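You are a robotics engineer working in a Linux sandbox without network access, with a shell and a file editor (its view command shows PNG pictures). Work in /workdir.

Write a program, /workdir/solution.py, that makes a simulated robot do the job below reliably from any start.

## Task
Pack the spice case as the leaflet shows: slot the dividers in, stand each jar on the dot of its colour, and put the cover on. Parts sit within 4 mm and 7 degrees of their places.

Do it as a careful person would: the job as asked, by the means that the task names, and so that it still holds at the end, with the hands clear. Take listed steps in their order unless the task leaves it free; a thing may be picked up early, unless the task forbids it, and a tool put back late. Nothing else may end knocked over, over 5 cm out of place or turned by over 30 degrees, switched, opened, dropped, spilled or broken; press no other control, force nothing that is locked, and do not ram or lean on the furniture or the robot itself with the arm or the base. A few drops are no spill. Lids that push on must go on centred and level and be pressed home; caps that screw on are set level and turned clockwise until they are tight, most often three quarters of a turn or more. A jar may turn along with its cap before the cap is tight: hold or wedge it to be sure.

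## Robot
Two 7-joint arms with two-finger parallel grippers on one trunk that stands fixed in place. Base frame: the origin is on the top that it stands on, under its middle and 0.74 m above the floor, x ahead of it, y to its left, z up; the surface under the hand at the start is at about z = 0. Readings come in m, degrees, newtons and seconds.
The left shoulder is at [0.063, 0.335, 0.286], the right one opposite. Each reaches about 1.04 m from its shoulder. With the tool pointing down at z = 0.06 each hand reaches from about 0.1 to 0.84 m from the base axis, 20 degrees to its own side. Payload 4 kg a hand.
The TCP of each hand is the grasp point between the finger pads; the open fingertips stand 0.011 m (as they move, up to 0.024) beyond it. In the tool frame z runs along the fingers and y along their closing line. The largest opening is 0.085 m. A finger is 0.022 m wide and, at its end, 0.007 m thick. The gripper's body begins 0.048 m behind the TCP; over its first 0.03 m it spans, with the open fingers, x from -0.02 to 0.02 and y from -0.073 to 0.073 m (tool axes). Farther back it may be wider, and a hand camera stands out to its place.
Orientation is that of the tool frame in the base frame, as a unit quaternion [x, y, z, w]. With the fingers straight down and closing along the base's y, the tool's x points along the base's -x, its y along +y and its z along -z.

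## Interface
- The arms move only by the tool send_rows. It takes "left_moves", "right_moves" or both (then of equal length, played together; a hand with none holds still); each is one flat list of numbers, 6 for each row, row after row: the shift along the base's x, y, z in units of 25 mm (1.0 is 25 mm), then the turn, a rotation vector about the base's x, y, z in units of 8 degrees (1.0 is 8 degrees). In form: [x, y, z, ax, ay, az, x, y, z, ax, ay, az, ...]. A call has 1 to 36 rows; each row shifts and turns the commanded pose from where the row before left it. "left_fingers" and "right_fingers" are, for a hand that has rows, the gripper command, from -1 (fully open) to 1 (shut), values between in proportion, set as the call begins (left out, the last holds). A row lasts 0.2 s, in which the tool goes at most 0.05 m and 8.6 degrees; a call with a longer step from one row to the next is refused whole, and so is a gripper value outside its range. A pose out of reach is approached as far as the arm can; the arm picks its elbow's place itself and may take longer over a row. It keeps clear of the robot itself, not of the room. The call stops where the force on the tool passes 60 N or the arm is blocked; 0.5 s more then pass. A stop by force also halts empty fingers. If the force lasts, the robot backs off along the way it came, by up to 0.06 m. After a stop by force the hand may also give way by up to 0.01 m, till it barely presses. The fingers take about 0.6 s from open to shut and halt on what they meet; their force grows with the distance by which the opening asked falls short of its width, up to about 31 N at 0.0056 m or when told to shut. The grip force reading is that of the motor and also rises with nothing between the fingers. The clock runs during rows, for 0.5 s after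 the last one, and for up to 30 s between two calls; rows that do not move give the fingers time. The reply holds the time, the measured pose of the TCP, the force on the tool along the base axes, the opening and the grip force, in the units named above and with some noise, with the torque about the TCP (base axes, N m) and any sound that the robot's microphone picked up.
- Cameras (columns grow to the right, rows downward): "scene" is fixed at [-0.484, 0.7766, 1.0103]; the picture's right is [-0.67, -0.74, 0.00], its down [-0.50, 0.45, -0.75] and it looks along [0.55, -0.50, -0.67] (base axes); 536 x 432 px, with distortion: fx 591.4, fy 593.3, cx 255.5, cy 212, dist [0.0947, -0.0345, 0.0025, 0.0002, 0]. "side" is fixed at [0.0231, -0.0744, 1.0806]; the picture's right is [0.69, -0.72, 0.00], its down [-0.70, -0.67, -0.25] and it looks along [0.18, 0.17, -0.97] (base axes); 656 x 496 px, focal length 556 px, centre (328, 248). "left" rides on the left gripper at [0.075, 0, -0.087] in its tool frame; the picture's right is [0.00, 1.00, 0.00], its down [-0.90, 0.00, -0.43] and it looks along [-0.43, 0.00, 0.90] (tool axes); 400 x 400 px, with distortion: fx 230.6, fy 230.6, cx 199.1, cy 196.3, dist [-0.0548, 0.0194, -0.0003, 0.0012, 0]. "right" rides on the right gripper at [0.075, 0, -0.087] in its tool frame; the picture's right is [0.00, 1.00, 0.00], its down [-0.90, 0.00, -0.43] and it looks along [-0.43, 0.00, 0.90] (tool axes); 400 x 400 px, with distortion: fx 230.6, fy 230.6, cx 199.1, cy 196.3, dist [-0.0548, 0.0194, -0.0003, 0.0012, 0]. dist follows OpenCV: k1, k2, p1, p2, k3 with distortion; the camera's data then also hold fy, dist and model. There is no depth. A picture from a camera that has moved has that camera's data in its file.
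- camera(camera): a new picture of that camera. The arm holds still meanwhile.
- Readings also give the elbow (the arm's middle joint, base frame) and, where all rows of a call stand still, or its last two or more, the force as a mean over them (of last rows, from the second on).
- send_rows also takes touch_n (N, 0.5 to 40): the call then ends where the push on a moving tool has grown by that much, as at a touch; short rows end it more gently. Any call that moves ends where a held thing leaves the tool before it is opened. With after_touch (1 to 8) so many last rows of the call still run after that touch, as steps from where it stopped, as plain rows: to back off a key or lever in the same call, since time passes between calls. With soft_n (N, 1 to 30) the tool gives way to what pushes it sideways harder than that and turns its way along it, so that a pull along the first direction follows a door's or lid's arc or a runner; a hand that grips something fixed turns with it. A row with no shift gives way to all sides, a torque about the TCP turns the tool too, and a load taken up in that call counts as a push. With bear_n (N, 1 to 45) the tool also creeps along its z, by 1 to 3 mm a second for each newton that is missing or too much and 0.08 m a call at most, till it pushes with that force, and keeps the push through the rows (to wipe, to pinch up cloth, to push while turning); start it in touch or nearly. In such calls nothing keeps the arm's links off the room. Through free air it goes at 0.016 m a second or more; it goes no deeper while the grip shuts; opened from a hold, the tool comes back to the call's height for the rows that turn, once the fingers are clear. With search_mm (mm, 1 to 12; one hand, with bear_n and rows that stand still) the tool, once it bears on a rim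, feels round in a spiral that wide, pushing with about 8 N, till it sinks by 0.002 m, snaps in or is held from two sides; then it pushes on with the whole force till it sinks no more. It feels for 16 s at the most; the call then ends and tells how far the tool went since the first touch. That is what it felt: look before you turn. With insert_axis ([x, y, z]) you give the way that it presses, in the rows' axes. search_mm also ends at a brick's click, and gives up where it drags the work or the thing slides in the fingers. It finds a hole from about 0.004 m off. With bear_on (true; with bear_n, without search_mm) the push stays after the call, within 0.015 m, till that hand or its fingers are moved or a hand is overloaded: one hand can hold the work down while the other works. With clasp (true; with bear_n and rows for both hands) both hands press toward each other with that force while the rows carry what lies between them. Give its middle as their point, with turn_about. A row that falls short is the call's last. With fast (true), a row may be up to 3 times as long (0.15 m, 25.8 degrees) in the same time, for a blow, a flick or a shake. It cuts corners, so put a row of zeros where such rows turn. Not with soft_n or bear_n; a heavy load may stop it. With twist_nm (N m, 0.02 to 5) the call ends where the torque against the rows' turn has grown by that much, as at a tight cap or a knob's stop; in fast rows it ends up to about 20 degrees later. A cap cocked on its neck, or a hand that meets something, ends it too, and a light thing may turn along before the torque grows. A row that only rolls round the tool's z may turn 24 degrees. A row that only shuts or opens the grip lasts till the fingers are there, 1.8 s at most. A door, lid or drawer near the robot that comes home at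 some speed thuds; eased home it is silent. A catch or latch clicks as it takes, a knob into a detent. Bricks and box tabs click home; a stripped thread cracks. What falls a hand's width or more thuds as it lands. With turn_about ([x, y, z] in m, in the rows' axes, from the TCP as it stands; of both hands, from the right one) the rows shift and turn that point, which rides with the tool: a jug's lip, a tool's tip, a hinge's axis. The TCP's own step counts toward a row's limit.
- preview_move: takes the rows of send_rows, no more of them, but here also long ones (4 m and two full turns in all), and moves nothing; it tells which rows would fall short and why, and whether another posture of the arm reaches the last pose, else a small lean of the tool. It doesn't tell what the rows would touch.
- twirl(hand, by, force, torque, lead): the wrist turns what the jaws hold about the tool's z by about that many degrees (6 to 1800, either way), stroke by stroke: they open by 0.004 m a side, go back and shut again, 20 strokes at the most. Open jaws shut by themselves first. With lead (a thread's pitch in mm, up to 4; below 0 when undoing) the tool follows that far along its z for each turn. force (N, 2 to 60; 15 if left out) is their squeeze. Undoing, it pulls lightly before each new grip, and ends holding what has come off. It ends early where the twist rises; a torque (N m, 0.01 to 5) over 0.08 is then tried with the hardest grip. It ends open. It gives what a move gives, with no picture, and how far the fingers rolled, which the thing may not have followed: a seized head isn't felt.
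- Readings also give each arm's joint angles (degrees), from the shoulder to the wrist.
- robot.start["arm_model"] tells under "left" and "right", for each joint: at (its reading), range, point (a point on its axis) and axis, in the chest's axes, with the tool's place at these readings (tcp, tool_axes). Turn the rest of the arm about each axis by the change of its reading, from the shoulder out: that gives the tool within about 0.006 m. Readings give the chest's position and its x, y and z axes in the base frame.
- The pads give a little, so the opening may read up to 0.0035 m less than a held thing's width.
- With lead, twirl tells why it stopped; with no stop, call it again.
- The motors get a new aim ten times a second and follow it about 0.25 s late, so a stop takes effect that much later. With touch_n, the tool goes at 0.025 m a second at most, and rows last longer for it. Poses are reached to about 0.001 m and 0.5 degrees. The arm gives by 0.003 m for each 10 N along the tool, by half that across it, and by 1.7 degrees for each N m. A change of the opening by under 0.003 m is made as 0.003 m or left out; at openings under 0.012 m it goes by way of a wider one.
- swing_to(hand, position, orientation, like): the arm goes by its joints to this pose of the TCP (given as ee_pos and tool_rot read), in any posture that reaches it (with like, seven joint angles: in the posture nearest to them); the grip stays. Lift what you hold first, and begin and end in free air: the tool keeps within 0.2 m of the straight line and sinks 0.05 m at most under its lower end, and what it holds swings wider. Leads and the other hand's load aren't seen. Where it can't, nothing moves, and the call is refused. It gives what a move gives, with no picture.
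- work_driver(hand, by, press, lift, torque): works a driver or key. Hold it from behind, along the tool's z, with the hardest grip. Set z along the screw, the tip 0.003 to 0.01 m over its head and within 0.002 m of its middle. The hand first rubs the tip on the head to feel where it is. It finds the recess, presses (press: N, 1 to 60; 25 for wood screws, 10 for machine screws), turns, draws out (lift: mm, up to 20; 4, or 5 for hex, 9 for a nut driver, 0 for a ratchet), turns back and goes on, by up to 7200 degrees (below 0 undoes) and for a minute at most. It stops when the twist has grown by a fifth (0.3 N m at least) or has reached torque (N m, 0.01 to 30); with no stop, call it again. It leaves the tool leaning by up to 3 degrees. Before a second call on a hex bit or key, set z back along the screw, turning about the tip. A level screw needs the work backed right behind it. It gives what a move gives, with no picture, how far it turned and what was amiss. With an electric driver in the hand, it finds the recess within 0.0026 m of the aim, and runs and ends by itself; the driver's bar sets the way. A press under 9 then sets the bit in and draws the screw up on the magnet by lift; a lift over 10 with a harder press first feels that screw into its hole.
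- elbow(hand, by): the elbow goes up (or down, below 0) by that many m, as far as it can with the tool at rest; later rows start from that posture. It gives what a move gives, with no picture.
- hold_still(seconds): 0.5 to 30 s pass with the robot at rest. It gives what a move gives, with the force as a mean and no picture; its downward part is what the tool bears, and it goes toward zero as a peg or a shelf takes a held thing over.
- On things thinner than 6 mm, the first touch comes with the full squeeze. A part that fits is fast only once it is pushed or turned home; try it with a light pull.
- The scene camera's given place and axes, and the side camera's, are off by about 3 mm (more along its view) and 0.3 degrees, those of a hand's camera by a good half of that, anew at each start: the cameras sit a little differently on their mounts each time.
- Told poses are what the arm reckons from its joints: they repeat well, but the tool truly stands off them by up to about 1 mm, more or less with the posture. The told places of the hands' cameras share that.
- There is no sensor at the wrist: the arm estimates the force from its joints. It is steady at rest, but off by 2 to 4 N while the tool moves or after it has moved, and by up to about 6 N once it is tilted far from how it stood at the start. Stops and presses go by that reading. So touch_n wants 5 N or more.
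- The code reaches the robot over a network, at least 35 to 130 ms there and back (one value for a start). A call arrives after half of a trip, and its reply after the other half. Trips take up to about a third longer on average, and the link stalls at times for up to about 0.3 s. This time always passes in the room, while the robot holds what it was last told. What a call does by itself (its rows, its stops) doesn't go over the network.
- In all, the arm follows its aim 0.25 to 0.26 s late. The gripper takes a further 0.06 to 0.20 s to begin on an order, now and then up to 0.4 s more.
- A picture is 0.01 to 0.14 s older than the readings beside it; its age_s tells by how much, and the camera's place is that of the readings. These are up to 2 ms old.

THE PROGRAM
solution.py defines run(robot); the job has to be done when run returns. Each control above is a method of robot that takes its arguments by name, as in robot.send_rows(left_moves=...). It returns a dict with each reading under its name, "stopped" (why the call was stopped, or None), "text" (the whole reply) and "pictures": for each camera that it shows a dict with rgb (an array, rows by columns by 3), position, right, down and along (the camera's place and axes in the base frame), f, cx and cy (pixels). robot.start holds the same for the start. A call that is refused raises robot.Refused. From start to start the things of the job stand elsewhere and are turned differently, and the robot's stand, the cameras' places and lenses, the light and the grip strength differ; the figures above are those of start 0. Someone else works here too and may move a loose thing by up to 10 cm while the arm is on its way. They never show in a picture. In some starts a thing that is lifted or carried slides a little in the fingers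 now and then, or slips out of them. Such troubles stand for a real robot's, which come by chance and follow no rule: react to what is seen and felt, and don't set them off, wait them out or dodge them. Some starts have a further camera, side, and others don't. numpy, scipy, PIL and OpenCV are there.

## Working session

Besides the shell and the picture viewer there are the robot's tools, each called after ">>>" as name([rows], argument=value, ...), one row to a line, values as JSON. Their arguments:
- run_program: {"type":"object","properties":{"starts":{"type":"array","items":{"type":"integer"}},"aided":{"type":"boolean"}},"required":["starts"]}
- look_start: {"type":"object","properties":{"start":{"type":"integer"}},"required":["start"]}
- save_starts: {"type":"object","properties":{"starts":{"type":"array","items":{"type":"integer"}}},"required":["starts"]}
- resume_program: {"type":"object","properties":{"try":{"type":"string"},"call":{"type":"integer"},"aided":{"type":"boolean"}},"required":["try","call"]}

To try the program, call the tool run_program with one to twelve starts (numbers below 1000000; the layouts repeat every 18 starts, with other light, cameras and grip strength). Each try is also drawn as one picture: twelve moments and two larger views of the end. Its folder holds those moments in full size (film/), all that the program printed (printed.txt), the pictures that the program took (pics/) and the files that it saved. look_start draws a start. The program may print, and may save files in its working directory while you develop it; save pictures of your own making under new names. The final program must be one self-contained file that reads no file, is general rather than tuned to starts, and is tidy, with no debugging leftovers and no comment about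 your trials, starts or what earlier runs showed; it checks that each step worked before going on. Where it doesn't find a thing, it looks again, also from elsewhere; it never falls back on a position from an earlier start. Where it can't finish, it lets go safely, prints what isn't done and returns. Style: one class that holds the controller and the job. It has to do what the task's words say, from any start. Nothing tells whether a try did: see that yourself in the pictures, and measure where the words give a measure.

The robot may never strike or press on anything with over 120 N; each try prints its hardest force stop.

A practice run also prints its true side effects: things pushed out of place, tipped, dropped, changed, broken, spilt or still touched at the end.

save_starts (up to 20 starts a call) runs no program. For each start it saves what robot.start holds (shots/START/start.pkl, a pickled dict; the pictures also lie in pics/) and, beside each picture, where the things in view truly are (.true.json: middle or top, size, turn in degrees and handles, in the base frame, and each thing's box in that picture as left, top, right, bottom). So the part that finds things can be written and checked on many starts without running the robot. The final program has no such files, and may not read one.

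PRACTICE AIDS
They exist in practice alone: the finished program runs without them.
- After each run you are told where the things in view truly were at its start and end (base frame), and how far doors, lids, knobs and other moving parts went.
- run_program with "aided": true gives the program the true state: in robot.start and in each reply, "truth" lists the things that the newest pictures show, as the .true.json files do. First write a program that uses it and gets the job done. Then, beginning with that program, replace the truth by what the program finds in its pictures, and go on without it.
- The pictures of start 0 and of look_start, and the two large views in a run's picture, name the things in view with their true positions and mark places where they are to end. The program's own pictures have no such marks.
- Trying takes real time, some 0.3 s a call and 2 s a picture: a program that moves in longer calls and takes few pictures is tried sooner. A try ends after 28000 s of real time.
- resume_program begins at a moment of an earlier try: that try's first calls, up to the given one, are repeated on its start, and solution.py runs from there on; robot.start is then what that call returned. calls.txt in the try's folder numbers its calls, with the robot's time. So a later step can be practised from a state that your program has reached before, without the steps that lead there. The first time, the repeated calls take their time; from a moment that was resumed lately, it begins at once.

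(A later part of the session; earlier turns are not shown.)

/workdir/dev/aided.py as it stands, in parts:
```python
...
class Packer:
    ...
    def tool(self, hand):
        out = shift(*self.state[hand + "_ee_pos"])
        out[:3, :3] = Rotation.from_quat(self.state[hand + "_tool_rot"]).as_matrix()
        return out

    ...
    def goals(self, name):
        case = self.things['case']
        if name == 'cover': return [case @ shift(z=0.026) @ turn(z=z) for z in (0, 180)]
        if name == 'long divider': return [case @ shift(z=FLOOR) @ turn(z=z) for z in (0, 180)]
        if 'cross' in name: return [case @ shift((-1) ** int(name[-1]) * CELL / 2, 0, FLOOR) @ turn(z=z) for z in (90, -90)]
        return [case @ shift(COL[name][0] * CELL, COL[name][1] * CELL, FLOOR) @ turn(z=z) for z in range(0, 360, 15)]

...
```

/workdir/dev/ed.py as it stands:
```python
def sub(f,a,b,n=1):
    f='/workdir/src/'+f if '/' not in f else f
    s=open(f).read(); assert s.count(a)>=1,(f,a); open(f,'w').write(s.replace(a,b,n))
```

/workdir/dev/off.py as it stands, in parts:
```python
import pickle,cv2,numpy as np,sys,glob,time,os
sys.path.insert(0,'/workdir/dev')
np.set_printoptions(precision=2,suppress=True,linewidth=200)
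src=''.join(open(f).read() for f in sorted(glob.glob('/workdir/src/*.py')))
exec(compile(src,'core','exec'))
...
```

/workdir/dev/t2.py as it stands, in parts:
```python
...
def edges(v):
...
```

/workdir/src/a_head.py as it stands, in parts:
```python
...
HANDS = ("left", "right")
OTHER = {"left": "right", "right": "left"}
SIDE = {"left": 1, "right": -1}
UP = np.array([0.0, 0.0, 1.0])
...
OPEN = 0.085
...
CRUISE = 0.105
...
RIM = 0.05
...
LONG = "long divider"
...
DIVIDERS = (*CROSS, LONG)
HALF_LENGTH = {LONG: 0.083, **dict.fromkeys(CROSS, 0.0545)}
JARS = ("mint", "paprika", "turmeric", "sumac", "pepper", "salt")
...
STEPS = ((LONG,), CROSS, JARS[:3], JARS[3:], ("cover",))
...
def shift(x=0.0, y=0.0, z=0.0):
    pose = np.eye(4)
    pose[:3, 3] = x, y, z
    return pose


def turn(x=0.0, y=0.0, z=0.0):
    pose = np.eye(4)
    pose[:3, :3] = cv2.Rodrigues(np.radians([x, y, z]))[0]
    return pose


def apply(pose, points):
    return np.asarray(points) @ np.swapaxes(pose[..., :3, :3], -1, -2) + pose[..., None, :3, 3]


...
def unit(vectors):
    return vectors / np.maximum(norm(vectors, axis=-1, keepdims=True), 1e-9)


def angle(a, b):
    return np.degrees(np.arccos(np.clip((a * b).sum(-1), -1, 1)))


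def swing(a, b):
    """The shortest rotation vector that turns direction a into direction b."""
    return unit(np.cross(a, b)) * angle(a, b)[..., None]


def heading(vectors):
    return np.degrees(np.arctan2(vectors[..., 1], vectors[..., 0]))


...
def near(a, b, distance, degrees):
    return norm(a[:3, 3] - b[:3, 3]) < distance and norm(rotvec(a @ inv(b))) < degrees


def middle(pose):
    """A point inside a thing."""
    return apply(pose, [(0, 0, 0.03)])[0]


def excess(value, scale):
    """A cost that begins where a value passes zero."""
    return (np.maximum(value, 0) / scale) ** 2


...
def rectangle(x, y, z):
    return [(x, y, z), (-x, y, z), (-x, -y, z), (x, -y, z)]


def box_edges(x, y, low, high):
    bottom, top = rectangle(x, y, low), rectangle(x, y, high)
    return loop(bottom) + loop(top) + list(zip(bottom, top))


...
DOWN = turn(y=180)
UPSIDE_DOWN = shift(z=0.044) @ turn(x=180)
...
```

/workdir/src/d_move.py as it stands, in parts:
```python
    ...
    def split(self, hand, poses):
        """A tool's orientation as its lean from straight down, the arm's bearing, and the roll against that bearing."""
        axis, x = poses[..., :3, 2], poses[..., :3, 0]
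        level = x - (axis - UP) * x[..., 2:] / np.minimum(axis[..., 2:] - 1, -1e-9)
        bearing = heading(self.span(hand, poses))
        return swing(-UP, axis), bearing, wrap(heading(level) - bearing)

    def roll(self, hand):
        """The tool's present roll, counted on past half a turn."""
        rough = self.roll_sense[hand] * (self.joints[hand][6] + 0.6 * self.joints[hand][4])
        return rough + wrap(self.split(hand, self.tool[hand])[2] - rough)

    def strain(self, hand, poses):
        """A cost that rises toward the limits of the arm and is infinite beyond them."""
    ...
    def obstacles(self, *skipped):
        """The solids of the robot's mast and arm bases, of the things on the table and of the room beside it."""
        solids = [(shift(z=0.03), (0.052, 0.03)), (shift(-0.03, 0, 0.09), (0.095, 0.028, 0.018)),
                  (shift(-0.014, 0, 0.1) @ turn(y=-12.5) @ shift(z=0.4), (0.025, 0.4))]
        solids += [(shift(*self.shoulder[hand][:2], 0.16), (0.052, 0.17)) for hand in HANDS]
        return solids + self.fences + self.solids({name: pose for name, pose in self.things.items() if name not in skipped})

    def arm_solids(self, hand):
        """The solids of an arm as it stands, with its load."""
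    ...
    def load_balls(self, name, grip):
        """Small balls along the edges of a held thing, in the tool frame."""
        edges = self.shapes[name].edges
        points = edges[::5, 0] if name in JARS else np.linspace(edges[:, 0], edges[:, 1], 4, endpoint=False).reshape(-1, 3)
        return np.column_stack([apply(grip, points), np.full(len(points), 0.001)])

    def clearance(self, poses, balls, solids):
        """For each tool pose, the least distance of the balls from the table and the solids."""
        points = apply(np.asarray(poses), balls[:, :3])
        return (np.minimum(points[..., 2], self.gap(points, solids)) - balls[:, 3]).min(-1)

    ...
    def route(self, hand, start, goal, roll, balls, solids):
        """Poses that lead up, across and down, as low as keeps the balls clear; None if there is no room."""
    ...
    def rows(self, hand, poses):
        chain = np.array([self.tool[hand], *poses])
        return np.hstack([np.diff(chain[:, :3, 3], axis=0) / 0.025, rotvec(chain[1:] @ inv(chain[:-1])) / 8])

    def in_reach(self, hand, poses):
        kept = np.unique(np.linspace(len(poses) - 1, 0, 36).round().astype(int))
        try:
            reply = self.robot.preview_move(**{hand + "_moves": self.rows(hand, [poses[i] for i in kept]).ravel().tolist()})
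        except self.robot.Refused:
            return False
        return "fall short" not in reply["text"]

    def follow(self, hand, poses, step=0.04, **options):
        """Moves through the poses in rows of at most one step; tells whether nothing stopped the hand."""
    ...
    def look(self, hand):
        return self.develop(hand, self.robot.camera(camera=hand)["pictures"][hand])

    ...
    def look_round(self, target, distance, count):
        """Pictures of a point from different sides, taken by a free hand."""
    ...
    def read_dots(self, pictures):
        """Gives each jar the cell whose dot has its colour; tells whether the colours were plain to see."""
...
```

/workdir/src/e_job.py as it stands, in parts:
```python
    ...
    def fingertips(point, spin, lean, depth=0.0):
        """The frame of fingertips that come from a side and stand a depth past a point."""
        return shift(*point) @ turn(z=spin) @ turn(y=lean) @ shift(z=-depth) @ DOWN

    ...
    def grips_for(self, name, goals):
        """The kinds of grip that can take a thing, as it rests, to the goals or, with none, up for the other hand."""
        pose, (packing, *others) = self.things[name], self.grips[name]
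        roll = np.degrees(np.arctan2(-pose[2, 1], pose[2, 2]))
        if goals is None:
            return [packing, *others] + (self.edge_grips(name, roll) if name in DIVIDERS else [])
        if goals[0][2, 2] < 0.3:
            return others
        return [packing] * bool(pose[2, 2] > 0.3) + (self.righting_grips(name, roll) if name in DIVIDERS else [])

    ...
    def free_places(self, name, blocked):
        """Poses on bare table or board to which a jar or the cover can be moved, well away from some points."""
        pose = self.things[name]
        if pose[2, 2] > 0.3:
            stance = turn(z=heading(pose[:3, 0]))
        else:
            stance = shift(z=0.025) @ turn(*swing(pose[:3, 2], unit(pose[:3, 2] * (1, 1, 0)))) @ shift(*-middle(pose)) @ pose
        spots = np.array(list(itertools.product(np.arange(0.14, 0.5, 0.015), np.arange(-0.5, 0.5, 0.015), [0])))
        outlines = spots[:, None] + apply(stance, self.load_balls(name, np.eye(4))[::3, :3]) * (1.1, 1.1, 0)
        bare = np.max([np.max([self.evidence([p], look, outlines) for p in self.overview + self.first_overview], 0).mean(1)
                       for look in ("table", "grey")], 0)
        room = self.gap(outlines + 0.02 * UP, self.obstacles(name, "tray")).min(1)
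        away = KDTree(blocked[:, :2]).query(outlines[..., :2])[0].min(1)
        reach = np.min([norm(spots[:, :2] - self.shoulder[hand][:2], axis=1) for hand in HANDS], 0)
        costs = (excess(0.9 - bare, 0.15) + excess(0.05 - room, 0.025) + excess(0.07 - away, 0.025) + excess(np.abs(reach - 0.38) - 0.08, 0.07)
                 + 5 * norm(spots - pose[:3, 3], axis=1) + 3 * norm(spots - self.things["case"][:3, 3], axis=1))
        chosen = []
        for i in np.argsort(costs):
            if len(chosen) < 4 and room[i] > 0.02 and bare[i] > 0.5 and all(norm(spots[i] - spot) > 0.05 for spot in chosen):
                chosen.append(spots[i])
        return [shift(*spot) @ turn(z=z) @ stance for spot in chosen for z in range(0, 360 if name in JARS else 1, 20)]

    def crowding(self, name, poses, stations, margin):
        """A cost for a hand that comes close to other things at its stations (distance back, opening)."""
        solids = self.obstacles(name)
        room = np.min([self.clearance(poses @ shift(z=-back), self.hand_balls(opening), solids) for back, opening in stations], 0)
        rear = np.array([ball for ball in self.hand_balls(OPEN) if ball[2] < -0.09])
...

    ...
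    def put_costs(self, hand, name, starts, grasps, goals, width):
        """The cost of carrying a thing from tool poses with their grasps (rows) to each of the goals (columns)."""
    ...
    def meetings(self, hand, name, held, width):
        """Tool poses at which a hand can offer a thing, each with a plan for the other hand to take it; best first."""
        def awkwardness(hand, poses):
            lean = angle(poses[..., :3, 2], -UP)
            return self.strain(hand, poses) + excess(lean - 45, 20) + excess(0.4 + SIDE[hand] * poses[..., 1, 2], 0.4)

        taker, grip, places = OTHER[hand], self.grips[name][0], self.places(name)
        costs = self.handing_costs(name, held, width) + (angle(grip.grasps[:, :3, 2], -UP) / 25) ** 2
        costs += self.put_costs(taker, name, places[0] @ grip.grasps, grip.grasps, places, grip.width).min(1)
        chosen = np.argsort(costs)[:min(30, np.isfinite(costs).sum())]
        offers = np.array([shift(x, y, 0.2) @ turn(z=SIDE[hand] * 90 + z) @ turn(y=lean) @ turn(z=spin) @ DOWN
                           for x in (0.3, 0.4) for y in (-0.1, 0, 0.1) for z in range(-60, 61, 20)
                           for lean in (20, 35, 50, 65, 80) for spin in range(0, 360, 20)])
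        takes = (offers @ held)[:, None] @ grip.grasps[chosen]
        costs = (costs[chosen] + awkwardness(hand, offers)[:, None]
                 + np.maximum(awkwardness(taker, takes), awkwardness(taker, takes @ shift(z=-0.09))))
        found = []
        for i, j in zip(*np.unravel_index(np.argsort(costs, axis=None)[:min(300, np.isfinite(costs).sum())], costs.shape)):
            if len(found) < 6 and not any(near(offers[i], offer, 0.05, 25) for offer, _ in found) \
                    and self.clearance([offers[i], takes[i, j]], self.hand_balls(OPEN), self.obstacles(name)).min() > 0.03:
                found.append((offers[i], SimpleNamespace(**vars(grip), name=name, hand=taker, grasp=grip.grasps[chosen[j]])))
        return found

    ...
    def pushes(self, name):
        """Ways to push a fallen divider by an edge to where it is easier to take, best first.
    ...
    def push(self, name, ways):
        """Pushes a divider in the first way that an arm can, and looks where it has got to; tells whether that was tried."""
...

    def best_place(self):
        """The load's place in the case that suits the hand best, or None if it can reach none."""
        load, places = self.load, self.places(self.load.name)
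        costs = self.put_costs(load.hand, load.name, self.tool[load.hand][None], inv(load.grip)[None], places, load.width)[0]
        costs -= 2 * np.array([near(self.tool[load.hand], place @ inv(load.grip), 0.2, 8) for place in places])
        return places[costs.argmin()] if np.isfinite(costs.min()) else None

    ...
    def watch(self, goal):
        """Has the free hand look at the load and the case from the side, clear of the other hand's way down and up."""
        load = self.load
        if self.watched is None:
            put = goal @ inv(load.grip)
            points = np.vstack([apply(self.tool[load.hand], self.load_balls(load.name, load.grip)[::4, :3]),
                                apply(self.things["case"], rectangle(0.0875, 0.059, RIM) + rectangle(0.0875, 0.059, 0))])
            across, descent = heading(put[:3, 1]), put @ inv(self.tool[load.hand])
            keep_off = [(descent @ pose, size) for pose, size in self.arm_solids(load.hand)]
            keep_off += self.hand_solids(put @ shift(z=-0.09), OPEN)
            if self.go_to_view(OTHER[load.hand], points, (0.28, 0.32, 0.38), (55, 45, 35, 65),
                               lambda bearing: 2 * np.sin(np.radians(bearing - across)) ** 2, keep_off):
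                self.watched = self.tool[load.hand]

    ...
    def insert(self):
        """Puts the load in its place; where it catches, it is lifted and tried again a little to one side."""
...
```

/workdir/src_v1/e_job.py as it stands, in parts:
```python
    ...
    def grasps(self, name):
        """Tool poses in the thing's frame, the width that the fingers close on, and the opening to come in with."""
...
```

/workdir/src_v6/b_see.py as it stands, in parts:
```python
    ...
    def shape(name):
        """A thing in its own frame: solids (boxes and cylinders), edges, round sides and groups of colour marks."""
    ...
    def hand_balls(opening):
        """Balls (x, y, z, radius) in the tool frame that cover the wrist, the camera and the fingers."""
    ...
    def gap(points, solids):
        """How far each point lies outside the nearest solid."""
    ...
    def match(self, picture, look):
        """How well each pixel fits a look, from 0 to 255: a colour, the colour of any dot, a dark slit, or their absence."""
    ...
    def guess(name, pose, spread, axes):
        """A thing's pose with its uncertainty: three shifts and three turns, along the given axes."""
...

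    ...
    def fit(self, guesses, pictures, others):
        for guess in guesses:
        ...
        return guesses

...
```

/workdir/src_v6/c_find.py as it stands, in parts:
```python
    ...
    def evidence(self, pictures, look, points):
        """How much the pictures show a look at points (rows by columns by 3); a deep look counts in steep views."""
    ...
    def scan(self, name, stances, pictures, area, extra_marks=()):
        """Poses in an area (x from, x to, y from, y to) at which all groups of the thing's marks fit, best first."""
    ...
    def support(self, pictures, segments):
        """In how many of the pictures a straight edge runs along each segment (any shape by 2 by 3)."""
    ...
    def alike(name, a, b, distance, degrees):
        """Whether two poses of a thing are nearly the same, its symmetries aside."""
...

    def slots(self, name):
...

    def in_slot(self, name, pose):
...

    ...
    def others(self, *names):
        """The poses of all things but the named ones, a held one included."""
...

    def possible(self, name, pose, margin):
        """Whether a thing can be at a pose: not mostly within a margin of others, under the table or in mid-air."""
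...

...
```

```bash
cd /workdir; which black ruff yapf autopep8 2>/dev/null; for f in src/*.py; do awk -v f=$(basename $f) 'length($0)>120 {print substr(f,1,1) NR ":" $0}' $f; done
```

```text
a188:        self.roll_sense = {hand: -np.sign(np.dot(model[hand]["axis"][6], model[hand]["tool_axes"][2])) for hand in HANDS}
b31:            marks = [marked("grey", [(x, y, 0.008) for x in (-0.12, -0.06, 0, 0.06, 0.12) for y in (-0.125, -0.06, -0.01, 0.125)]),
b51:            edges = box_edges(half, 0.0015, 0, 0.044) + [((x + dx, y, low), (x + dx, y, high)) for x, low, high in notches
b53:            marks = [marked("birch", [(x, 0, z) for x in np.linspace(0.008 - half, half - 0.008, 6) for z in (0.02, 0.036)])]
b55:            solids = [(shift(z=0.0235), (0.025, 0.021)), (shift(z=0.046), (0.021, 0.0025)), (shift(z=0.06), (0.018, 0.01))]
b56:            rings = [(0.01645, 0.07), (0.018, 0.0687), (0.018, 0.0528)] + [(0.025, z) for z in (0.0444, 0.041, 0.0075, 0.003)]
b60:            marks = [marked(name, circle(0.011, 0.063, count=7) + circle(0.017, 0.036, count=3) + circle(0.017, 0.01, count=3)),
b141:            hand=hand, tool=self.tool[hand].copy(), focal=shot["f"], centre=lens[:2, 2], size=np.array(rgb.shape[1::-1]),
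b163:        """How well each pixel fits a look, from 0 to 255: a colour, the colour of any dot, a dark slit, or their absence."""
b274:        reach = float(np.clip(np.ceil((2.5 * guess.spread[:3].max() + 0.0015 * guess.spread[3:].max()) / nearest), 4, 22))
b279:        offset, strength = np.vstack([d.offset for d in found]), np.vstack([d.strength * d.weight[:, None] for d in found])
b285:            pool = np.vstack([pool, np.repeat(pool, 1200 // len(pool), 0) + self.random.normal(size=(1200, 6)) @ scatter.T])
c12:            total = total + inside * cv2.remap(self.match(picture, look.removeprefix("deep ")), pixels, None, cv2.INTER_LINEAR) / 255
c37:            score = np.prod([sum(layer(look, apply(stance, [point])[0]) for look, point in group) / len(group) for group in marks], 0)
c92:                edge = shift(*(start + end) / 2) @ turn(z=heading(end - start)) @ turn(y=angle(unit(end - start), UP) - 90)
c93:                poses = np.array([edge @ shift(x) @ turn(x=roll) for x in np.arange(-play, play, 0.004) for roll in range(0, 360, 8)])
c107:        stances = [shift(z=height) @ turn(z=z) @ turn(x=90) @ shift(z=-0.022) for height in (0.003, 0.011) for z in range(0, 360, 5)]
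c144:            yield self.scan(name, [shift(z=height) @ turn(z=z) @ turn(*tilt) for z in range(0, 360, 8) for height, tilt in
c145:                                   ((0.04, (0, 0)), (0.07, (0, 0)), (0.028, (25, 0)), (0.028, (0, 18)), (0.04, (40, 0)), (0.045, (0, 30)))],
c149:            yield poses[np.argsort(-self.support(pictures, apply(poses[:, None], self.shapes[name].edges)).sum(1))[:200]]
c151:            yield self.scan(name, [turn(z=z) for z in (range(-30, 31, 5) if name == "leaflet" else range(0, 360, 6))], pictures, area)
c154:        """A guess for a thing that rests somewhere near a pose; a narrow one lays a nearly flat divider on the table."""
c160:            axes = shift(*apply(pose, [(0, 0, 0.022)])[0, :2], 0.0015) @ turn(z=heading(pose[:3, 0])) @ turn(x=90 * np.sign(pose[2, 1]))
c203:        guess.likely = guess.quality > least_quality and guess.colour > least_colour and self.possible(name, guess.pose, 0)
c216:        """Notes the pose at which the thing fits the pictures best and no other thing is; tells whether it fits anywhere."""
c223:                if not any(self.alike(name, pose, other, 0.02, 25) for other in tried) and self.possible(name, pose, 0.001):
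c226:            best = max((guess for guess in guesses if guess.likely), key=lambda guess: 2 * guess.quality + guess.colour, default=None)
c232:                self.things[name] = max(best.pose, best.pose @ UPSIDE_DOWN, key=lambda pose: self.notched(name, pose, pictures))
d44:        return solids + self.fences + self.solids({name: pose for name, pose in self.things.items() if name not in skipped})
d59:        points = edges[::5, 0] if name in JARS else np.linspace(edges[:, 0], edges[:, 1], 4, endpoint=False).reshape(-1, 3)
d78:            pose = shift(*(start[:3, 3] + t * line)) @ turn(*(lean_a + t * (lean_b - lean_a))) @ turn(z=yaw + t * spin + 180) @ DOWN
d117:        return self.route(hand, self.tool[hand], goal, self.roll(hand), balls, self.obstacles() + self.arm_solids(OTHER[hand]))
d126:            reply = self.robot.preview_move(**{hand + "_moves": self.rows(hand, [poses[i] for i in kept]).ravel().tolist()})
d186:        """The tool pose whose camera sees a target from a distance, along a bearing and at a slope from the vertical."""
d197:        costs = self.strain(hand, poses) + excess(beyond, 0.03) + np.where(room > 0.03, excess(0.05 - room, 0.02), np.inf)
d237:        """Looks over the table and closely at a place; finds a lost thing anew, and whatever else is not where it was."""
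d269:        spots = [slot[:2, 3] for slot in self.slots(name)[:1]] + list(itertools.product((0.18, 0.5), (-0.45, -0.15, 0.15, 0.45)))
d281:            self.follow(hand, [shift(0.36 - x, SIDE[hand] * np.clip(SIDE[hand] * y, 0.25, 0.35) - y, 0.33 - z) @ self.tool[hand]])
d293:        if not self.read_dots(self.sources["case"]) and not self.read_dots(self.look_round(middle(self.things["case"]), 0.3, 3)):
d300:        table = np.maximum(self.evidence(self.overview, "ground", points), self.gap(points, self.solids(self.things)) < 0.001)
e31:        top = [self.fingertips((x, 0, 0.022 + corner(lean)), spin, lean) for x in ((0,) if name == LONG else (-0.022, 0.022))
e43:            tips = [shift(s * (HALF_LENGTH[name] - inset), 0, 0.022) @ facing @ self.fingertips((0, 0, 0), spin, 0, 0.022 * sine + 0.003)
e85:            stance = shift(z=0.025) @ turn(*swing(pose[:3, 2], unit(pose[:3, 2] * (1, 1, 0)))) @ shift(*-middle(pose)) @ pose
e88:        bare = np.max([np.max([self.evidence([p], look, outlines) for p in self.overview + self.first_overview], 0).mean(1)
e93:        costs = (excess(0.9 - bare, 0.15) + excess(0.05 - room, 0.025) + excess(0.07 - away, 0.025) + excess(np.abs(reach - 0.38) - 0.08, 0.07)
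e97:            if len(chosen) < 4 and room[i] > 0.02 and bare[i] > 0.5 and all(norm(spots[i] - spot) > 0.05 for spot in chosen):
e104:        room = np.min([self.clearance(poses @ shift(z=-back), self.hand_balls(opening), solids) for back, opening in stations], 0)
e106:        return np.where(room > 0.001, 3 * excess(margin - room, margin), np.inf) + excess(CRUISE - self.clearance(poses, rear, []), 0.03)
e125:            costs[usable] += self.crowding(name, puts[usable], ((0, width + 0.009), (0.05, width + 0.009), (0.09, OPEN)), 0.008)
e137:            common = self.crowding(name, picks, ((grip.graze, grip.width), (grip.graze, grip.opening), (0.035, OPEN), (0.09, OPEN)), 0.015)
e148:                    rest = self.put_costs(hand, name, picks[usable], grasps[usable], ends, grip.width) if len(usable) else []
e149:                options += [SimpleNamespace(**vars(grip), name=name, hand=hand, grasp=grasps[i], cost=costs[i] + min(row),
e155:        """For each packing grasp, a cost for coming close to the hand that holds the thing at a pose in its tool frame."""
e160:            room = np.minimum(room, (self.gap(apply(held @ grip.grasps @ shift(z=-back), balls[:, :3]), holder) - balls[:, 3]).min(1))
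e181:        for i, j in zip(*np.unravel_index(np.argsort(costs, axis=None)[:min(300, np.isfinite(costs).sum())], costs.shape)):
e183:                    and self.clearance([offers[i], takes[i, j]], self.hand_balls(OPEN), self.obstacles(name)).min() > 0.03:
e184:                found.append((offers[i], SimpleNamespace(**vars(grip), name=name, hand=taker, grasp=grip.grasps[chosen[j]])))
e190:        room = [self.clearance([shift(z=z) @ step @ pick for z in (-0.015, 0, 0.03, 0.06)], balls, self.obstacles(name)).min() for step in steps]
e206:                if there and self.meetings(hand, name, inv(plan.grasp), plan.width) and self.in_reach(hand, [*there, pick, plan.lift @ pick]):
e217:        """A plan that moves a jar or the cover to a free spot: one close to a thing or its place, or the thing itself."""
e251:                lines = np.array([shift(*along * way) @ starts for along in np.linspace(0, reach + 0.008, round(reach / 0.01) + 1)])
e252:                costs = common + np.max([self.crowding(name, poses, ((0.007, 0), (0.05, 0)), 0.005) for poses in lines], 0)
e253:                costs = np.array([costs + self.strain(hand, lines).max(0) + 2 * norm(a - self.shoulder[hand]) for hand in HANDS])
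e258:                    blocked = (self.gap(outline + np.linspace(0 * way, reach * way, 30)[:, None], solids) < -0.0007).any(0).mean()
e259:                    found.append((costs.min() + taking + 40 * blocked + 20 * reach, HANDS[i], starts[j], (reach + 0.008) * way))
e269:            starts = place @ self.grip(0, 0, [self.fingertips((end * 0.036, side * (0.008 + reach), 0.0395), spin, lean)]).grasps
e297:            if alone.quality < 0.5 or name in JARS and alone.colour < 0.3 or not self.alike(name, before, alone.pose, 0.012, 15):
e308:                self.load = SimpleNamespace(hand=hand, name=name, width=plan.width, grip=inv(plan.grasp) @ plan.righting,
e342:        """Pushes a divider in the first way that an arm can, and looks where it has got to; tells whether that was tried."""
e352:                self.follow(hand, [shift(*-0.003 * unit(step)) @ self.tool[hand], shift(z=0.09) @ self.tool[hand]], step=0.02)
e413:        costs = self.put_costs(load.hand, load.name, self.tool[load.hand][None], inv(load.grip)[None], places, load.width)[0]
e428:                                apply(self.things["case"], rectangle(0.0875, 0.059, RIM) + rectangle(0.0875, 0.059, 0))])
e519:            if pictures and min(guess.quality for guess in self.fit(guesses, pictures, self.others(name, "case"))) > 0.45:
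e533:            goal = goals[self.put_costs(load.hand, load.name, self.tool[load.hand][None], inv(load.grip)[None], goals, load.width).argmin()]
e577:        """Pushes an askew cross divider square, or takes out a jar that leaves no room for it; tells whether that was tried."""
e609:            if name in DIVIDERS and not sunk and not self.in_slot(name, self.things[name]) and self.push(name, self.pushes(name)):
e633:            print(f"Stopped: {reason}. Not packed: {', '.join(name for step in STEPS for name in step if name not in self.packed)}.")
```

```bash
cd /workdir; rm -rf src_v6; cp -r src src_v6; cat > /tmp/e3.py <<'E'
import sys; sys.path.insert(0,'/workdir/dev')
from ed import sub
A,B,C,D,E='a_head.py b_see.py c_find.py d_move.py e_job.py'.split()
sub(B,'How well each pixel fits a look, from 0 to 255: a colour, the colour of any dot, a dark slit, or their absence.',"How well each pixel fits a look, from 0 to 255: a colour, any dot's colour, a dark slit, or their absence.")
sub(B,'''            edges = box_edges(half, 0.0015, 0, 0.044) + [((x + dx, y, low), (x + dx, y, high)) for x, low, high in notches
                                                         for dx in (-0.002, 0.002) for y in (-0.0015, 0.0015)]''','''            edges = box_edges(half, 0.0015, 0, 0.044)
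            edges += [((x + dx, y, low), (x + dx, y, high))
                      for x, low, high in notches for dx in (-0.002, 0.002) for y in (-0.0015, 0.0015)]''')
sub(B,'''(0.018, 0.0528)] + [(0.025, z) for''','''(0.018, 0.0528)]
            rings += [(0.025, z) for''')
sub(B,'''tool=self.tool[hand].copy(), focal=shot["f"], centre=lens[:2, 2], size=np.array(rgb.shape[1::-1]),
            tone=''','''tool=self.tool[hand].copy(), focal=shot["f"], centre=lens[:2, 2],
            size=np.array(rgb.shape[1::-1]), tone=''')
sub(B,'''        reach = float(np.clip(np.ceil((2.5 * guess.spread[:3].max() + 0.0015 * guess.spread[3:].max()) / nearest), 4, 22))''','''        doubt = 2.5 * guess.spread[:3].max() + 0.0015 * guess.spread[3:].max()
        reach = float(np.clip(np.ceil(doubt / nearest), 4, 22))''')
sub(B,'''        offset, strength = np.vstack([d.offset for d in found]), np.vstack(''','''        offset = np.vstack([d.offset for d in found])
        strength = np.vstack(''')
sub(B,'''            pool = np.vstack([pool, np.repeat(pool, 1200 // len(pool), 0) + self.random.normal(size=(1200, 6)) @ scatter.T])''','''            offspring = np.repeat(pool, 1200 // len(pool), 0) + self.random.normal(size=(1200, 6)) @ scatter.T
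            pool = np.vstack([pool, offspring])''')
sub(C,'''            total = total + inside * cv2.remap(self.match(picture, look.removeprefix("deep ")), pixels, None, cv2.INTER_LINEAR) / 255''','''            match = self.match(picture, look.removeprefix("deep "))
            total = total + inside * cv2.remap(match, pixels, None, cv2.INTER_LINEAR) / 255''')
sub(C,'''                edge = shift(*(start + end) / 2) @ turn(z=heading(end - start)) @ turn(y=angle(unit(end - start), UP) - 90)''','''                along = unit(end - start)
                edge = shift(*(start + end) / 2) @ turn(z=heading(along)) @ turn(y=angle(along, UP) - 90)''')
sub(C,'''            yield self.scan(name, [shift(z=height) @ turn(z=z) @ turn(*tilt) for z in range(0, 360, 8) for height, tilt in
                                   ((0.04, (0, 0)), (0.07, (0, 0)), (0.028, (25, 0)), (0.028, (0, 18)), (0.04, (40, 0)), (0.045, (0, 30)))],
                            pictures, area)''','''            propped = ((0.04, 0, 0), (0.07, 0, 0), (0.028, 25, 0), (0.028, 0, 18), (0.04, 40, 0), (0.045, 0, 30))
            yield self.scan(name, [shift(z=height) @ turn(z=z) @ turn(x, y)
                                   for z in range(0, 360, 8) for height, x, y in propped], pictures, area)''')
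sub(C,'''            yield poses[np.argsort(-self.support(pictures, apply(poses[:, None], self.shapes[name].edges)).sum(1))[:200]]''','''            scores = self.support(pictures, apply(poses[:, None], self.shapes[name].edges)).sum(1)
            yield poses[np.argsort(-scores)[:200]]''')
sub(C,'''            yield self.scan(name, [turn(z=z) for z in (range(-30, 31, 5) if name == "leaflet" else range(0, 360, 6))], pictures, area)''','''            turns = range(-30, 31, 5) if name == "leaflet" else range(0, 360, 6)
            yield self.scan(name, [turn(z=z) for z in turns], pictures, area)''')
sub(C,'a narrow one lays a nearly flat divider on the table.','a narrow one lays a nearly flat divider flat.')
sub(C,'''0.0015) @ turn(z=heading(pose[:3, 0])) @ turn(x=90 * np.sign(pose[2, 1]))''','''0.0015)
            axes = axes @ turn(z=heading(pose[:3, 0])) @ turn(x=90 * np.sign(pose[2, 1]))''')
sub(C,'''guess.likely = guess.quality > least_quality and guess.colour > least_colour and self.possible(name, guess.pose, 0)''','''guess.likely = (guess.quality > least_quality and guess.colour > least_colour
                        and self.possible(name, guess.pose, 0))''')
sub(C,'Notes the pose at which the thing fits the pictures best and no other thing is; tells whether it fits anywhere.','Notes the free pose at which the thing fits the pictures best; tells whether it fits anywhere.')
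sub(C,'''                if not any(self.alike(name, pose, other, 0.02, 25) for other in tried) and self.possible(name, pose, 0.001):''','''                new = not any(self.alike(name, pose, other, 0.02, 25) for other in tried)
                if new and self.possible(name, pose, 0.001):''')
sub(C,'''                self.things[name] = max(best.pose, best.pose @ UPSIDE_DOWN, key=lambda''','''                self.things[name] = max(best.pose, best.pose @ UPSIDE_DOWN,
                                        key=lambda''')
sub(D,'''        return solids + self.fences + self.solids({name: pose for name, pose in self.things.items() if name not in skipped})''','''        things = {name: pose for name, pose in self.things.items() if name not in skipped}
        return solids + self.fences + self.solids(things)''')
sub(D,'''        points = edges[::5, 0] if name in JARS else np.linspace(edges[:, 0], edges[:, 1], 4, endpoint=False).reshape(-1, 3)''','''        points = np.linspace(edges[:, 0], edges[:, 1], 4, endpoint=False).reshape(-1, 3)
        if name in JARS:
            points = edges[::5, 0]''')
sub(D,'''            pose = shift(*(start[:3, 3] + t * line)) @ turn(*(lean_a + t * (lean_b - lean_a))) @ turn(z=yaw + t * spin + 180) @ DOWN''','''            lean = lean_a + t * (lean_b - lean_a)
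            pose = shift(*(start[:3, 3] + t * line)) @ turn(*lean) @ turn(z=yaw + t * spin + 180) @ DOWN''')
sub(D,'''        return self.route(hand, self.tool[hand], goal, self.roll(hand), balls, self.obstacles() + self.arm_solids(OTHER[hand]))''','''        solids = self.obstacles() + self.arm_solids(OTHER[hand])
        return self.route(hand, self.tool[hand], goal, self.roll(hand), balls, solids)''')
sub(D,'''        try:
            reply = self.robot.preview_move(**{hand + "_moves": self.rows(hand, [poses[i] for i in kept]).ravel().tolist()})''','''        rows = self.rows(hand, [poses[i] for i in kept])
        try:
            reply = self.robot.preview_move(**{hand + "_moves": rows.ravel().tolist()})''')
sub(D,'from a distance, along a bearing and at a slope from the vertical.','from a distance, along a bearing, at a slope from the vertical.')
sub(D,'''        costs = self.strain(hand, poses) + excess(beyond, 0.03) + np.where(''','''        costs = self.strain(hand, poses) + excess(beyond, 0.03)
        costs += np.where(''')
sub(D,'Looks over the table and closely at a place; finds a lost thing anew, and whatever else is not where it was.','Looks over the table and closely at a place; finds anew a lost thing and whatever else has moved.')
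sub(D,'''self.slots(name)[:1]] + list(itertools.product((0.18, 0.5), (-0.45, -0.15, 0.15, 0.45)))''','''self.slots(name)[:1]]
        spots += itertools.product((0.18, 0.5), (-0.45, -0.15, 0.15, 0.45))''')
sub(D,'''            self.follow(hand, [shift(0.36 - x, SIDE[hand] * np.clip(SIDE[hand] * y, 0.25, 0.35) - y, 0.33 - z) @ self.tool[hand]])''','''            aside = SIDE[hand] * np.clip(SIDE[hand] * y, 0.25, 0.35)
            self.follow(hand, [shift(0.36 - x, aside - y, 0.33 - z) @ self.tool[hand]])''')
sub(D,'''        if not self.read_dots(self.sources["case"]) and not self.read_dots(self.look_round(middle(self.things["case"]), 0.3, 3)):''','''        if not (self.read_dots(self.sources["case"])
                or self.read_dots(self.look_round(middle(self.things["case"]), 0.3, 3))):''')
sub(D,'''        table = np.maximum(self.evidence(self.overview, "ground", points), self.gap(points, self.solids(self.things)) < 0.001)''','''        covered = self.gap(points, self.solids(self.things)) < 0.001
        table = np.maximum(self.evidence(self.overview, "ground", points), covered)''')
sub(E,'''spin, lean) for x in ((0,) if name == LONG else (-0.022, 0.022))
               for spin in (0, 180) for lean in range(-36, 37, 6)]''','''spin, lean)
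               for x in ((0,) if name == LONG else (-0.022, 0.022)) for spin in (0, 180) for lean in range(-36, 37, 6)]''')
sub(E,'''            tips = [shift(s * (HALF_LENGTH[name] - inset), 0, 0.022) @ facing @ self.fingertips((0, 0, 0), spin, 0, 0.022 * sine + 0.003)''','''            tips = [shift(s * (HALF_LENGTH[name] - inset), 0, 0.022) @ facing
                    @ self.fingertips((0, 0, 0), spin, 0, 0.022 * sine + 0.003)''')
sub(E,'''            stance = shift(z=0.025) @ turn(*swing(pose[:3, 2], unit(pose[:3, 2] * (1, 1, 0)))) @ shift''','''            levelling = turn(*swing(pose[:3, 2], unit(pose[:3, 2] * (1, 1, 0))))
            stance = shift(z=0.025) @ levelling @ shift''')
sub(E,'''        bare = np.max([np.max([self.evidence([p], look, outlines) for p in self.overview + self.first_overview], 0).mean(1)''','''        pictures = self.overview + self.first_overview
        bare = np.max([np.max([self.evidence([p], look, outlines) for p in pictures], 0).mean(1)''')
sub(E,''' + excess(0.07 - away, 0.025) + excess(np.abs(reach - 0.38) - 0.08, 0.07)
                 + 5''',''' + excess(0.07 - away, 0.025)
                 + excess(np.abs(reach - 0.38) - 0.08, 0.07)
                 + 5''')
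sub(E,'''        for i in np.argsort(costs):
            if len(chosen) < 4 and room[i] > 0.02 and bare[i] > 0.5 and all(norm(spots[i] - spot) > 0.05 for spot in chosen):''','''        for i in np.argsort(costs):
            new = all(norm(spots[i] - spot) > 0.05 for spot in chosen)
            if new and len(chosen) < 4 and room[i] > 0.02 and bare[i] > 0.5:''')
sub(E,'''        return np.where(room > 0.001, 3 * excess(margin - room, margin), np.inf) + excess(CRUISE - self.clearance(poses, rear, []), 0.03)''','''        low = excess(CRUISE - self.clearance(poses, rear, []), 0.03)
        return np.where(room > 0.001, 3 * excess(margin - room, margin), np.inf) + low''')
sub(E,'''            costs[usable] += self.crowding(name, puts[usable], ((0, width + 0.009), (0.05, width + 0.009), (0.09, OPEN)), 0.008)''','''            stations = ((0, width + 0.009), (0.05, width + 0.009), (0.09, OPEN))
            costs[usable] += self.crowding(name, puts[usable], stations, 0.008)''')
sub(E,'''            common = self.crowding(name, picks, ((grip.graze, grip.width), (grip.graze, grip.opening), (0.035, OPEN), (0.09, OPEN)), 0.015)''','''            stations = ((grip.graze, grip.width), (grip.graze, grip.opening), (0.035, OPEN), (0.09, OPEN))
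            common = self.crowding(name, picks, stations, 0.015)''')
sub(E,'''                if goals is None:
                    rest = [[''','''                if not len(usable):
                    continue
                if goals is None:
                    rest = [[''')
sub(E,'''ends, grip.width) if len(usable) else []''','''ends, grip.width)''')
sub(E,'''grasp=grasps[i], cost=costs[i] + min(row),
                                            goal=None if goals is None else ends[np.argmin(row)])''','''grasp=grasps[i],
                                            goal=None if goals is None else ends[np.argmin(row)],
                                            cost=costs[i] + min(row))''')
sub(E,'For each packing grasp, a cost for coming close to the hand that holds the thing at a pose in its tool frame.','For each packing grasp, a cost for coming close to the hand in whose tool frame the thing is held.')
sub(E,'''            room = np.minimum(room, (self.gap(apply(held @ grip.grasps @ shift(z=-back), balls[:, :3]), holder) - balls[:, 3]).min(1))''','''            centres = apply(held @ grip.grasps @ shift(z=-back), balls[:, :3])
            room = np.minimum(room, (self.gap(centres, holder) - balls[:, 3]).min(1))''')
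sub(E,'''        found = []
        for i, j in zip(*np.unravel_index(np.argsort(costs, axis=None)[:min(300, np.isfinite(costs).sum())], costs.shape)):
            if len(found) < 6 and not any(near(offers[i], offer, 0.05, 25) for offer, _ in found) \\
                    and self.clearance([offers[i], takes[i, j]], self.hand_balls(OPEN), self.obstacles(name)).min() > 0.03:
                found.append((offers[i], SimpleNamespace(**vars(grip), name=name, hand=taker, grasp=grip.grasps[chosen[j]])))''','''        cheapest = np.argsort(costs, axis=None)[:min(300, np.isfinite(costs).sum())]
        found, balls, solids = [], self.hand_balls(OPEN), self.obstacles(name)
        for i, j in zip(*np.unravel_index(cheapest, costs.shape)):
            new = not any(near(offers[i], offer, 0.05, 25) for offer, _ in found)
            if new and len(found) < 6 and self.clearance([offers[i], takes[i, j]], balls, solids).min() > 0.03:
                plan = SimpleNamespace(**vars(grip), name=name, hand=taker, grasp=grip.grasps[chosen[j]])
                found.append((offers[i], plan))''')
sub(E,'''        room = [self.clearance([shift(z=z) @ step @ pick for z in (-0.015, 0, 0.03, 0.06)], balls, self.obstacles(name)).min() for step in steps]''','''        rises = np.array([shift(z=z) for z in (-0.015, 0, 0.03, 0.06)])
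        room = [self.clearance(rises @ step @ pick, balls, self.obstacles(name)).min() for step in steps]''')
sub(E,'''                if there and self.meetings(hand, name, inv(plan.grasp), plan.width) and self.in_reach(hand, [*there, pick, plan.lift @ pick]):''','''                if (there and self.meetings(hand, name, inv(plan.grasp), plan.width)
                        and self.in_reach(hand, [*there, pick, plan.lift @ pick])):''')
sub(E,'A plan that moves a jar or the cover to a free spot: one close to a thing or its place, or the thing itself.','A plan that moves aside a jar or the cover: one close to a thing or its place, or the thing itself.')
sub(E,'''                lines = np.array([shift(*along * way) @ starts for along in np.linspace(0, reach + 0.008, round(reach / 0.01) + 1)])
                costs = common + np.max([self.crowding(name, poses, ((0.007, 0), (0.05, 0)), 0.005) for poses in lines], 0)
                costs = np.array([costs + self.strain(hand, lines).max(0) + 2 * norm(a - self.shoulder[hand]) for hand in HANDS])''','''                step = (reach + 0.008) * way
                lines = np.array([shift(*t * step) @ starts for t in np.linspace(0, 1, round(reach / 0.01) + 1)])
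                crowded = np.max([self.crowding(name, poses, ((0.007, 0), (0.05, 0)), 0.005) for poses in lines], 0)
                costs = np.array([common + crowded + self.strain(hand, lines).max(0) + 2 * norm(a - self.shoulder[hand])
                                  for hand in HANDS])''')
sub(E,'''                    blocked = (self.gap(outline + np.linspace(0 * way, reach * way, 30)[:, None], solids) < -0.0007).any(0).mean()
                    found.append((costs.min() + taking + 40 * blocked + 20 * reach, HANDS[i], starts[j], (reach + 0.008) * way))''','''                    swept = outline + np.linspace(0 * way, reach * way, 30)[:, None]
                    blocked = (self.gap(swept, solids) < -0.0007).any(0).mean()
                    found.append((costs.min() + taking + 40 * blocked + 20 * reach, HANDS[i], starts[j], step))''')
sub(E,'''            starts = place @ self.grip(0, 0, [self.fingertips((end * 0.036, side * (0.008 + reach), 0.0395), spin, lean)]).grasps''','''            tips = self.fingertips((end * 0.036, side * (0.008 + reach), 0.0395), spin, lean)
            starts = place @ self.grip(0, 0, [tips]).grasps''')
sub(E,'''            if alone.quality < 0.5 or name in JARS and alone.colour < 0.3 or not self.alike(name, before, alone.pose, 0.012, 15):''','''            seen = alone.quality >= 0.5 and (name not in JARS or alone.colour >= 0.3)
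            if not seen or not self.alike(name, before, alone.pose, 0.012, 15):''')
sub(E,'''width=plan.width, grip=inv(plan.grasp) @ plan.righting,
''','''width=plan.width,
                                            grip=inv(plan.grasp) @ plan.righting,
''')
sub(E,'Pushes a divider in the first way that an arm can, and looks where it has got to; tells whether that was tried.','Pushes a divider in the first way that an arm can and looks at it again; tells whether that was tried.')
sub(E,'''                self.follow(hand, [shift(*-0.003 * unit(step)) @ self.tool[hand], shift(z=0.09) @ self.tool[hand]], step=0.02)''','''                end = self.tool[hand]
                self.follow(hand, [shift(*-0.003 * unit(step)) @ end, shift(z=0.09) @ end], step=0.02)''')
sub(E,'''    def best_place(self):''','''    def load_costs(self, goals):
        """The cost of taking the load to each of the goals."""
        load = self.load
        return self.put_costs(load.hand, load.name, self.tool[load.hand][None], inv(load.grip)[None], goals, load.width)[0]

    def best_place(self):''')
sub(E,'''self.put_costs(load.hand, load.name, self.tool[load.hand][None], inv(load.grip)[None], goals, load.width)[0]''','''self.put_costs(load.hand, load.name, self.tool[load.hand][None], inv(load.grip)[None],
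                              goals, load.width)[0]''')
sub(E,'''        costs = self.put_costs(load.hand, load.name, self.tool[load.hand][None], inv(load.grip)[None], places, load.width)[0]''','''        costs = self.load_costs(places)''')
sub(E,'''goals[self.put_costs(load.hand, load.name, self.tool[load.hand][None], inv(load.grip)[None], goals, load.width).argmin()]''','''goals[self.load_costs(goals).argmin()]''')
sub(E,'''            points = np.vstack([apply(self.tool[load.hand], self.load_balls(load.name, load.grip)[::4, :3]),
                                apply(self.things["case"], rectangle(0.0875, 0.059, RIM) + rectangle(0.0875, 0.059, 0))])''','''            corners = rectangle(0.0875, 0.059, RIM) + rectangle(0.0875, 0.059, 0)
            points = np.vstack([apply(self.tool[load.hand], self.load_balls(load.name, load.grip)[::4, :3]),
                                apply(self.things["case"], corners)])''')
sub(E,'''            if pictures and min(guess.quality for guess in self.fit(guesses, pictures, self.others(name, "case"))) > 0.45:''','''            if pictures and min(g.quality for g in self.fit(guesses, pictures, self.others(name, "case"))) > 0.45:''')
sub(E,'Pushes an askew cross divider square, or takes out a jar that leaves no room for it; tells whether that was tried.','Pushes an askew cross divider square, or takes out a jar that is in the way; tells whether that was tried.')
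sub(E,'''            if name in DIVIDERS and not sunk and not self.in_slot(name, self.things[name]) and self.push(name, self.pushes(name)):''','''            fallen = name in DIVIDERS and not self.in_slot(name, self.things[name])
            if fallen and not sunk and self.push(name, self.pushes(name)):''')
sub(E,'''            print(f"Stopped: {reason}. Not packed: {', '.join(name for step in STEPS for name in step if name not in self.packed)}.")''','''            left = [name for step in STEPS for name in step if name not in self.packed]
            print(f"Stopped: {reason}. Not packed: {', '.join(left)}.")''')
# comprehension lines: break before the first or a later "for"
import glob,tokenize,io
for f in sorted(glob.glob('/workdir/src/*.py')):
    out=[]
    for line in open(f).read().split('\n'):
        if len(line)>120:
            stack=[];c=[]
            for i,ch in enumerate(line):
                if ch in '([{': stack.append(i)
                elif ch in ')]}' and stack: stack.pop()
                elif stack and ch==' ':
                    kind=0 if line[i:].startswith(' for ') else 1 if line[i-1]==',' else 2 if line[i:].startswith(' + ') else None
                    if kind is not None and i<=120 and stack[-1]+1+len(line)-i-1<=120: c.append((len(stack)+0.6*kind+(0 if kind==0 else -i/1000)+(i/1000 if kind==0 else 0),i,stack[-1]+1))
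            if c:
                _,i,ind=min(c); out+=[line[:i],' '*ind+line[i+1:]]; print(out[-2]); print(out[-1]); continue
            print('LEFT',line)
        out.append(line)
    open(f,'w').write('\n'.join(out))
E
python /tmp/e3.py; dev/build.sh final
```

```text
        self.roll_sense = {hand: -np.sign(np.dot(model[hand]["axis"][6], model[hand]["tool_axes"][2]))
                           for hand in HANDS}
            marks = [marked("grey", [(x, y, 0.008)
                                     for x in (-0.12, -0.06, 0, 0.06, 0.12) for y in (-0.125, -0.06, -0.01, 0.125)]),
            marks = [marked("birch",
                            [(x, 0, z) for x in np.linspace(0.008 - half, half - 0.008, 6) for z in (0.02, 0.036)])]
            solids = [(shift(z=0.0235), (0.025, 0.021)), (shift(z=0.046), (0.021, 0.0025)),
                      (shift(z=0.06), (0.018, 0.01))]
            marks = [marked(name, circle(0.011, 0.063, count=7) + circle(0.017, 0.036, count=3)
                            + circle(0.017, 0.01, count=3)),
            score = np.prod([sum(layer(look, apply(stance, [point])[0]) for look, point in group) / len(group)
                             for group in marks], 0)
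                poses = np.array([edge @ shift(x) @ turn(x=roll)
                                  for x in np.arange(-play, play, 0.004) for roll in range(0, 360, 8)])
        stances = [shift(z=height) @ turn(z=z) @ turn(x=90) @ shift(z=-0.022)
                   for height in (0.003, 0.011) for z in range(0, 360, 5)]
            best = max((guess for guess in guesses if guess.likely), key=lambda guess: 2 * guess.quality + guess.colour,
                       default=None)
        room = np.min([self.clearance(poses @ shift(z=-back), self.hand_balls(opening), solids)
                       for back, opening in stations], 0)
1784 solution.py
```

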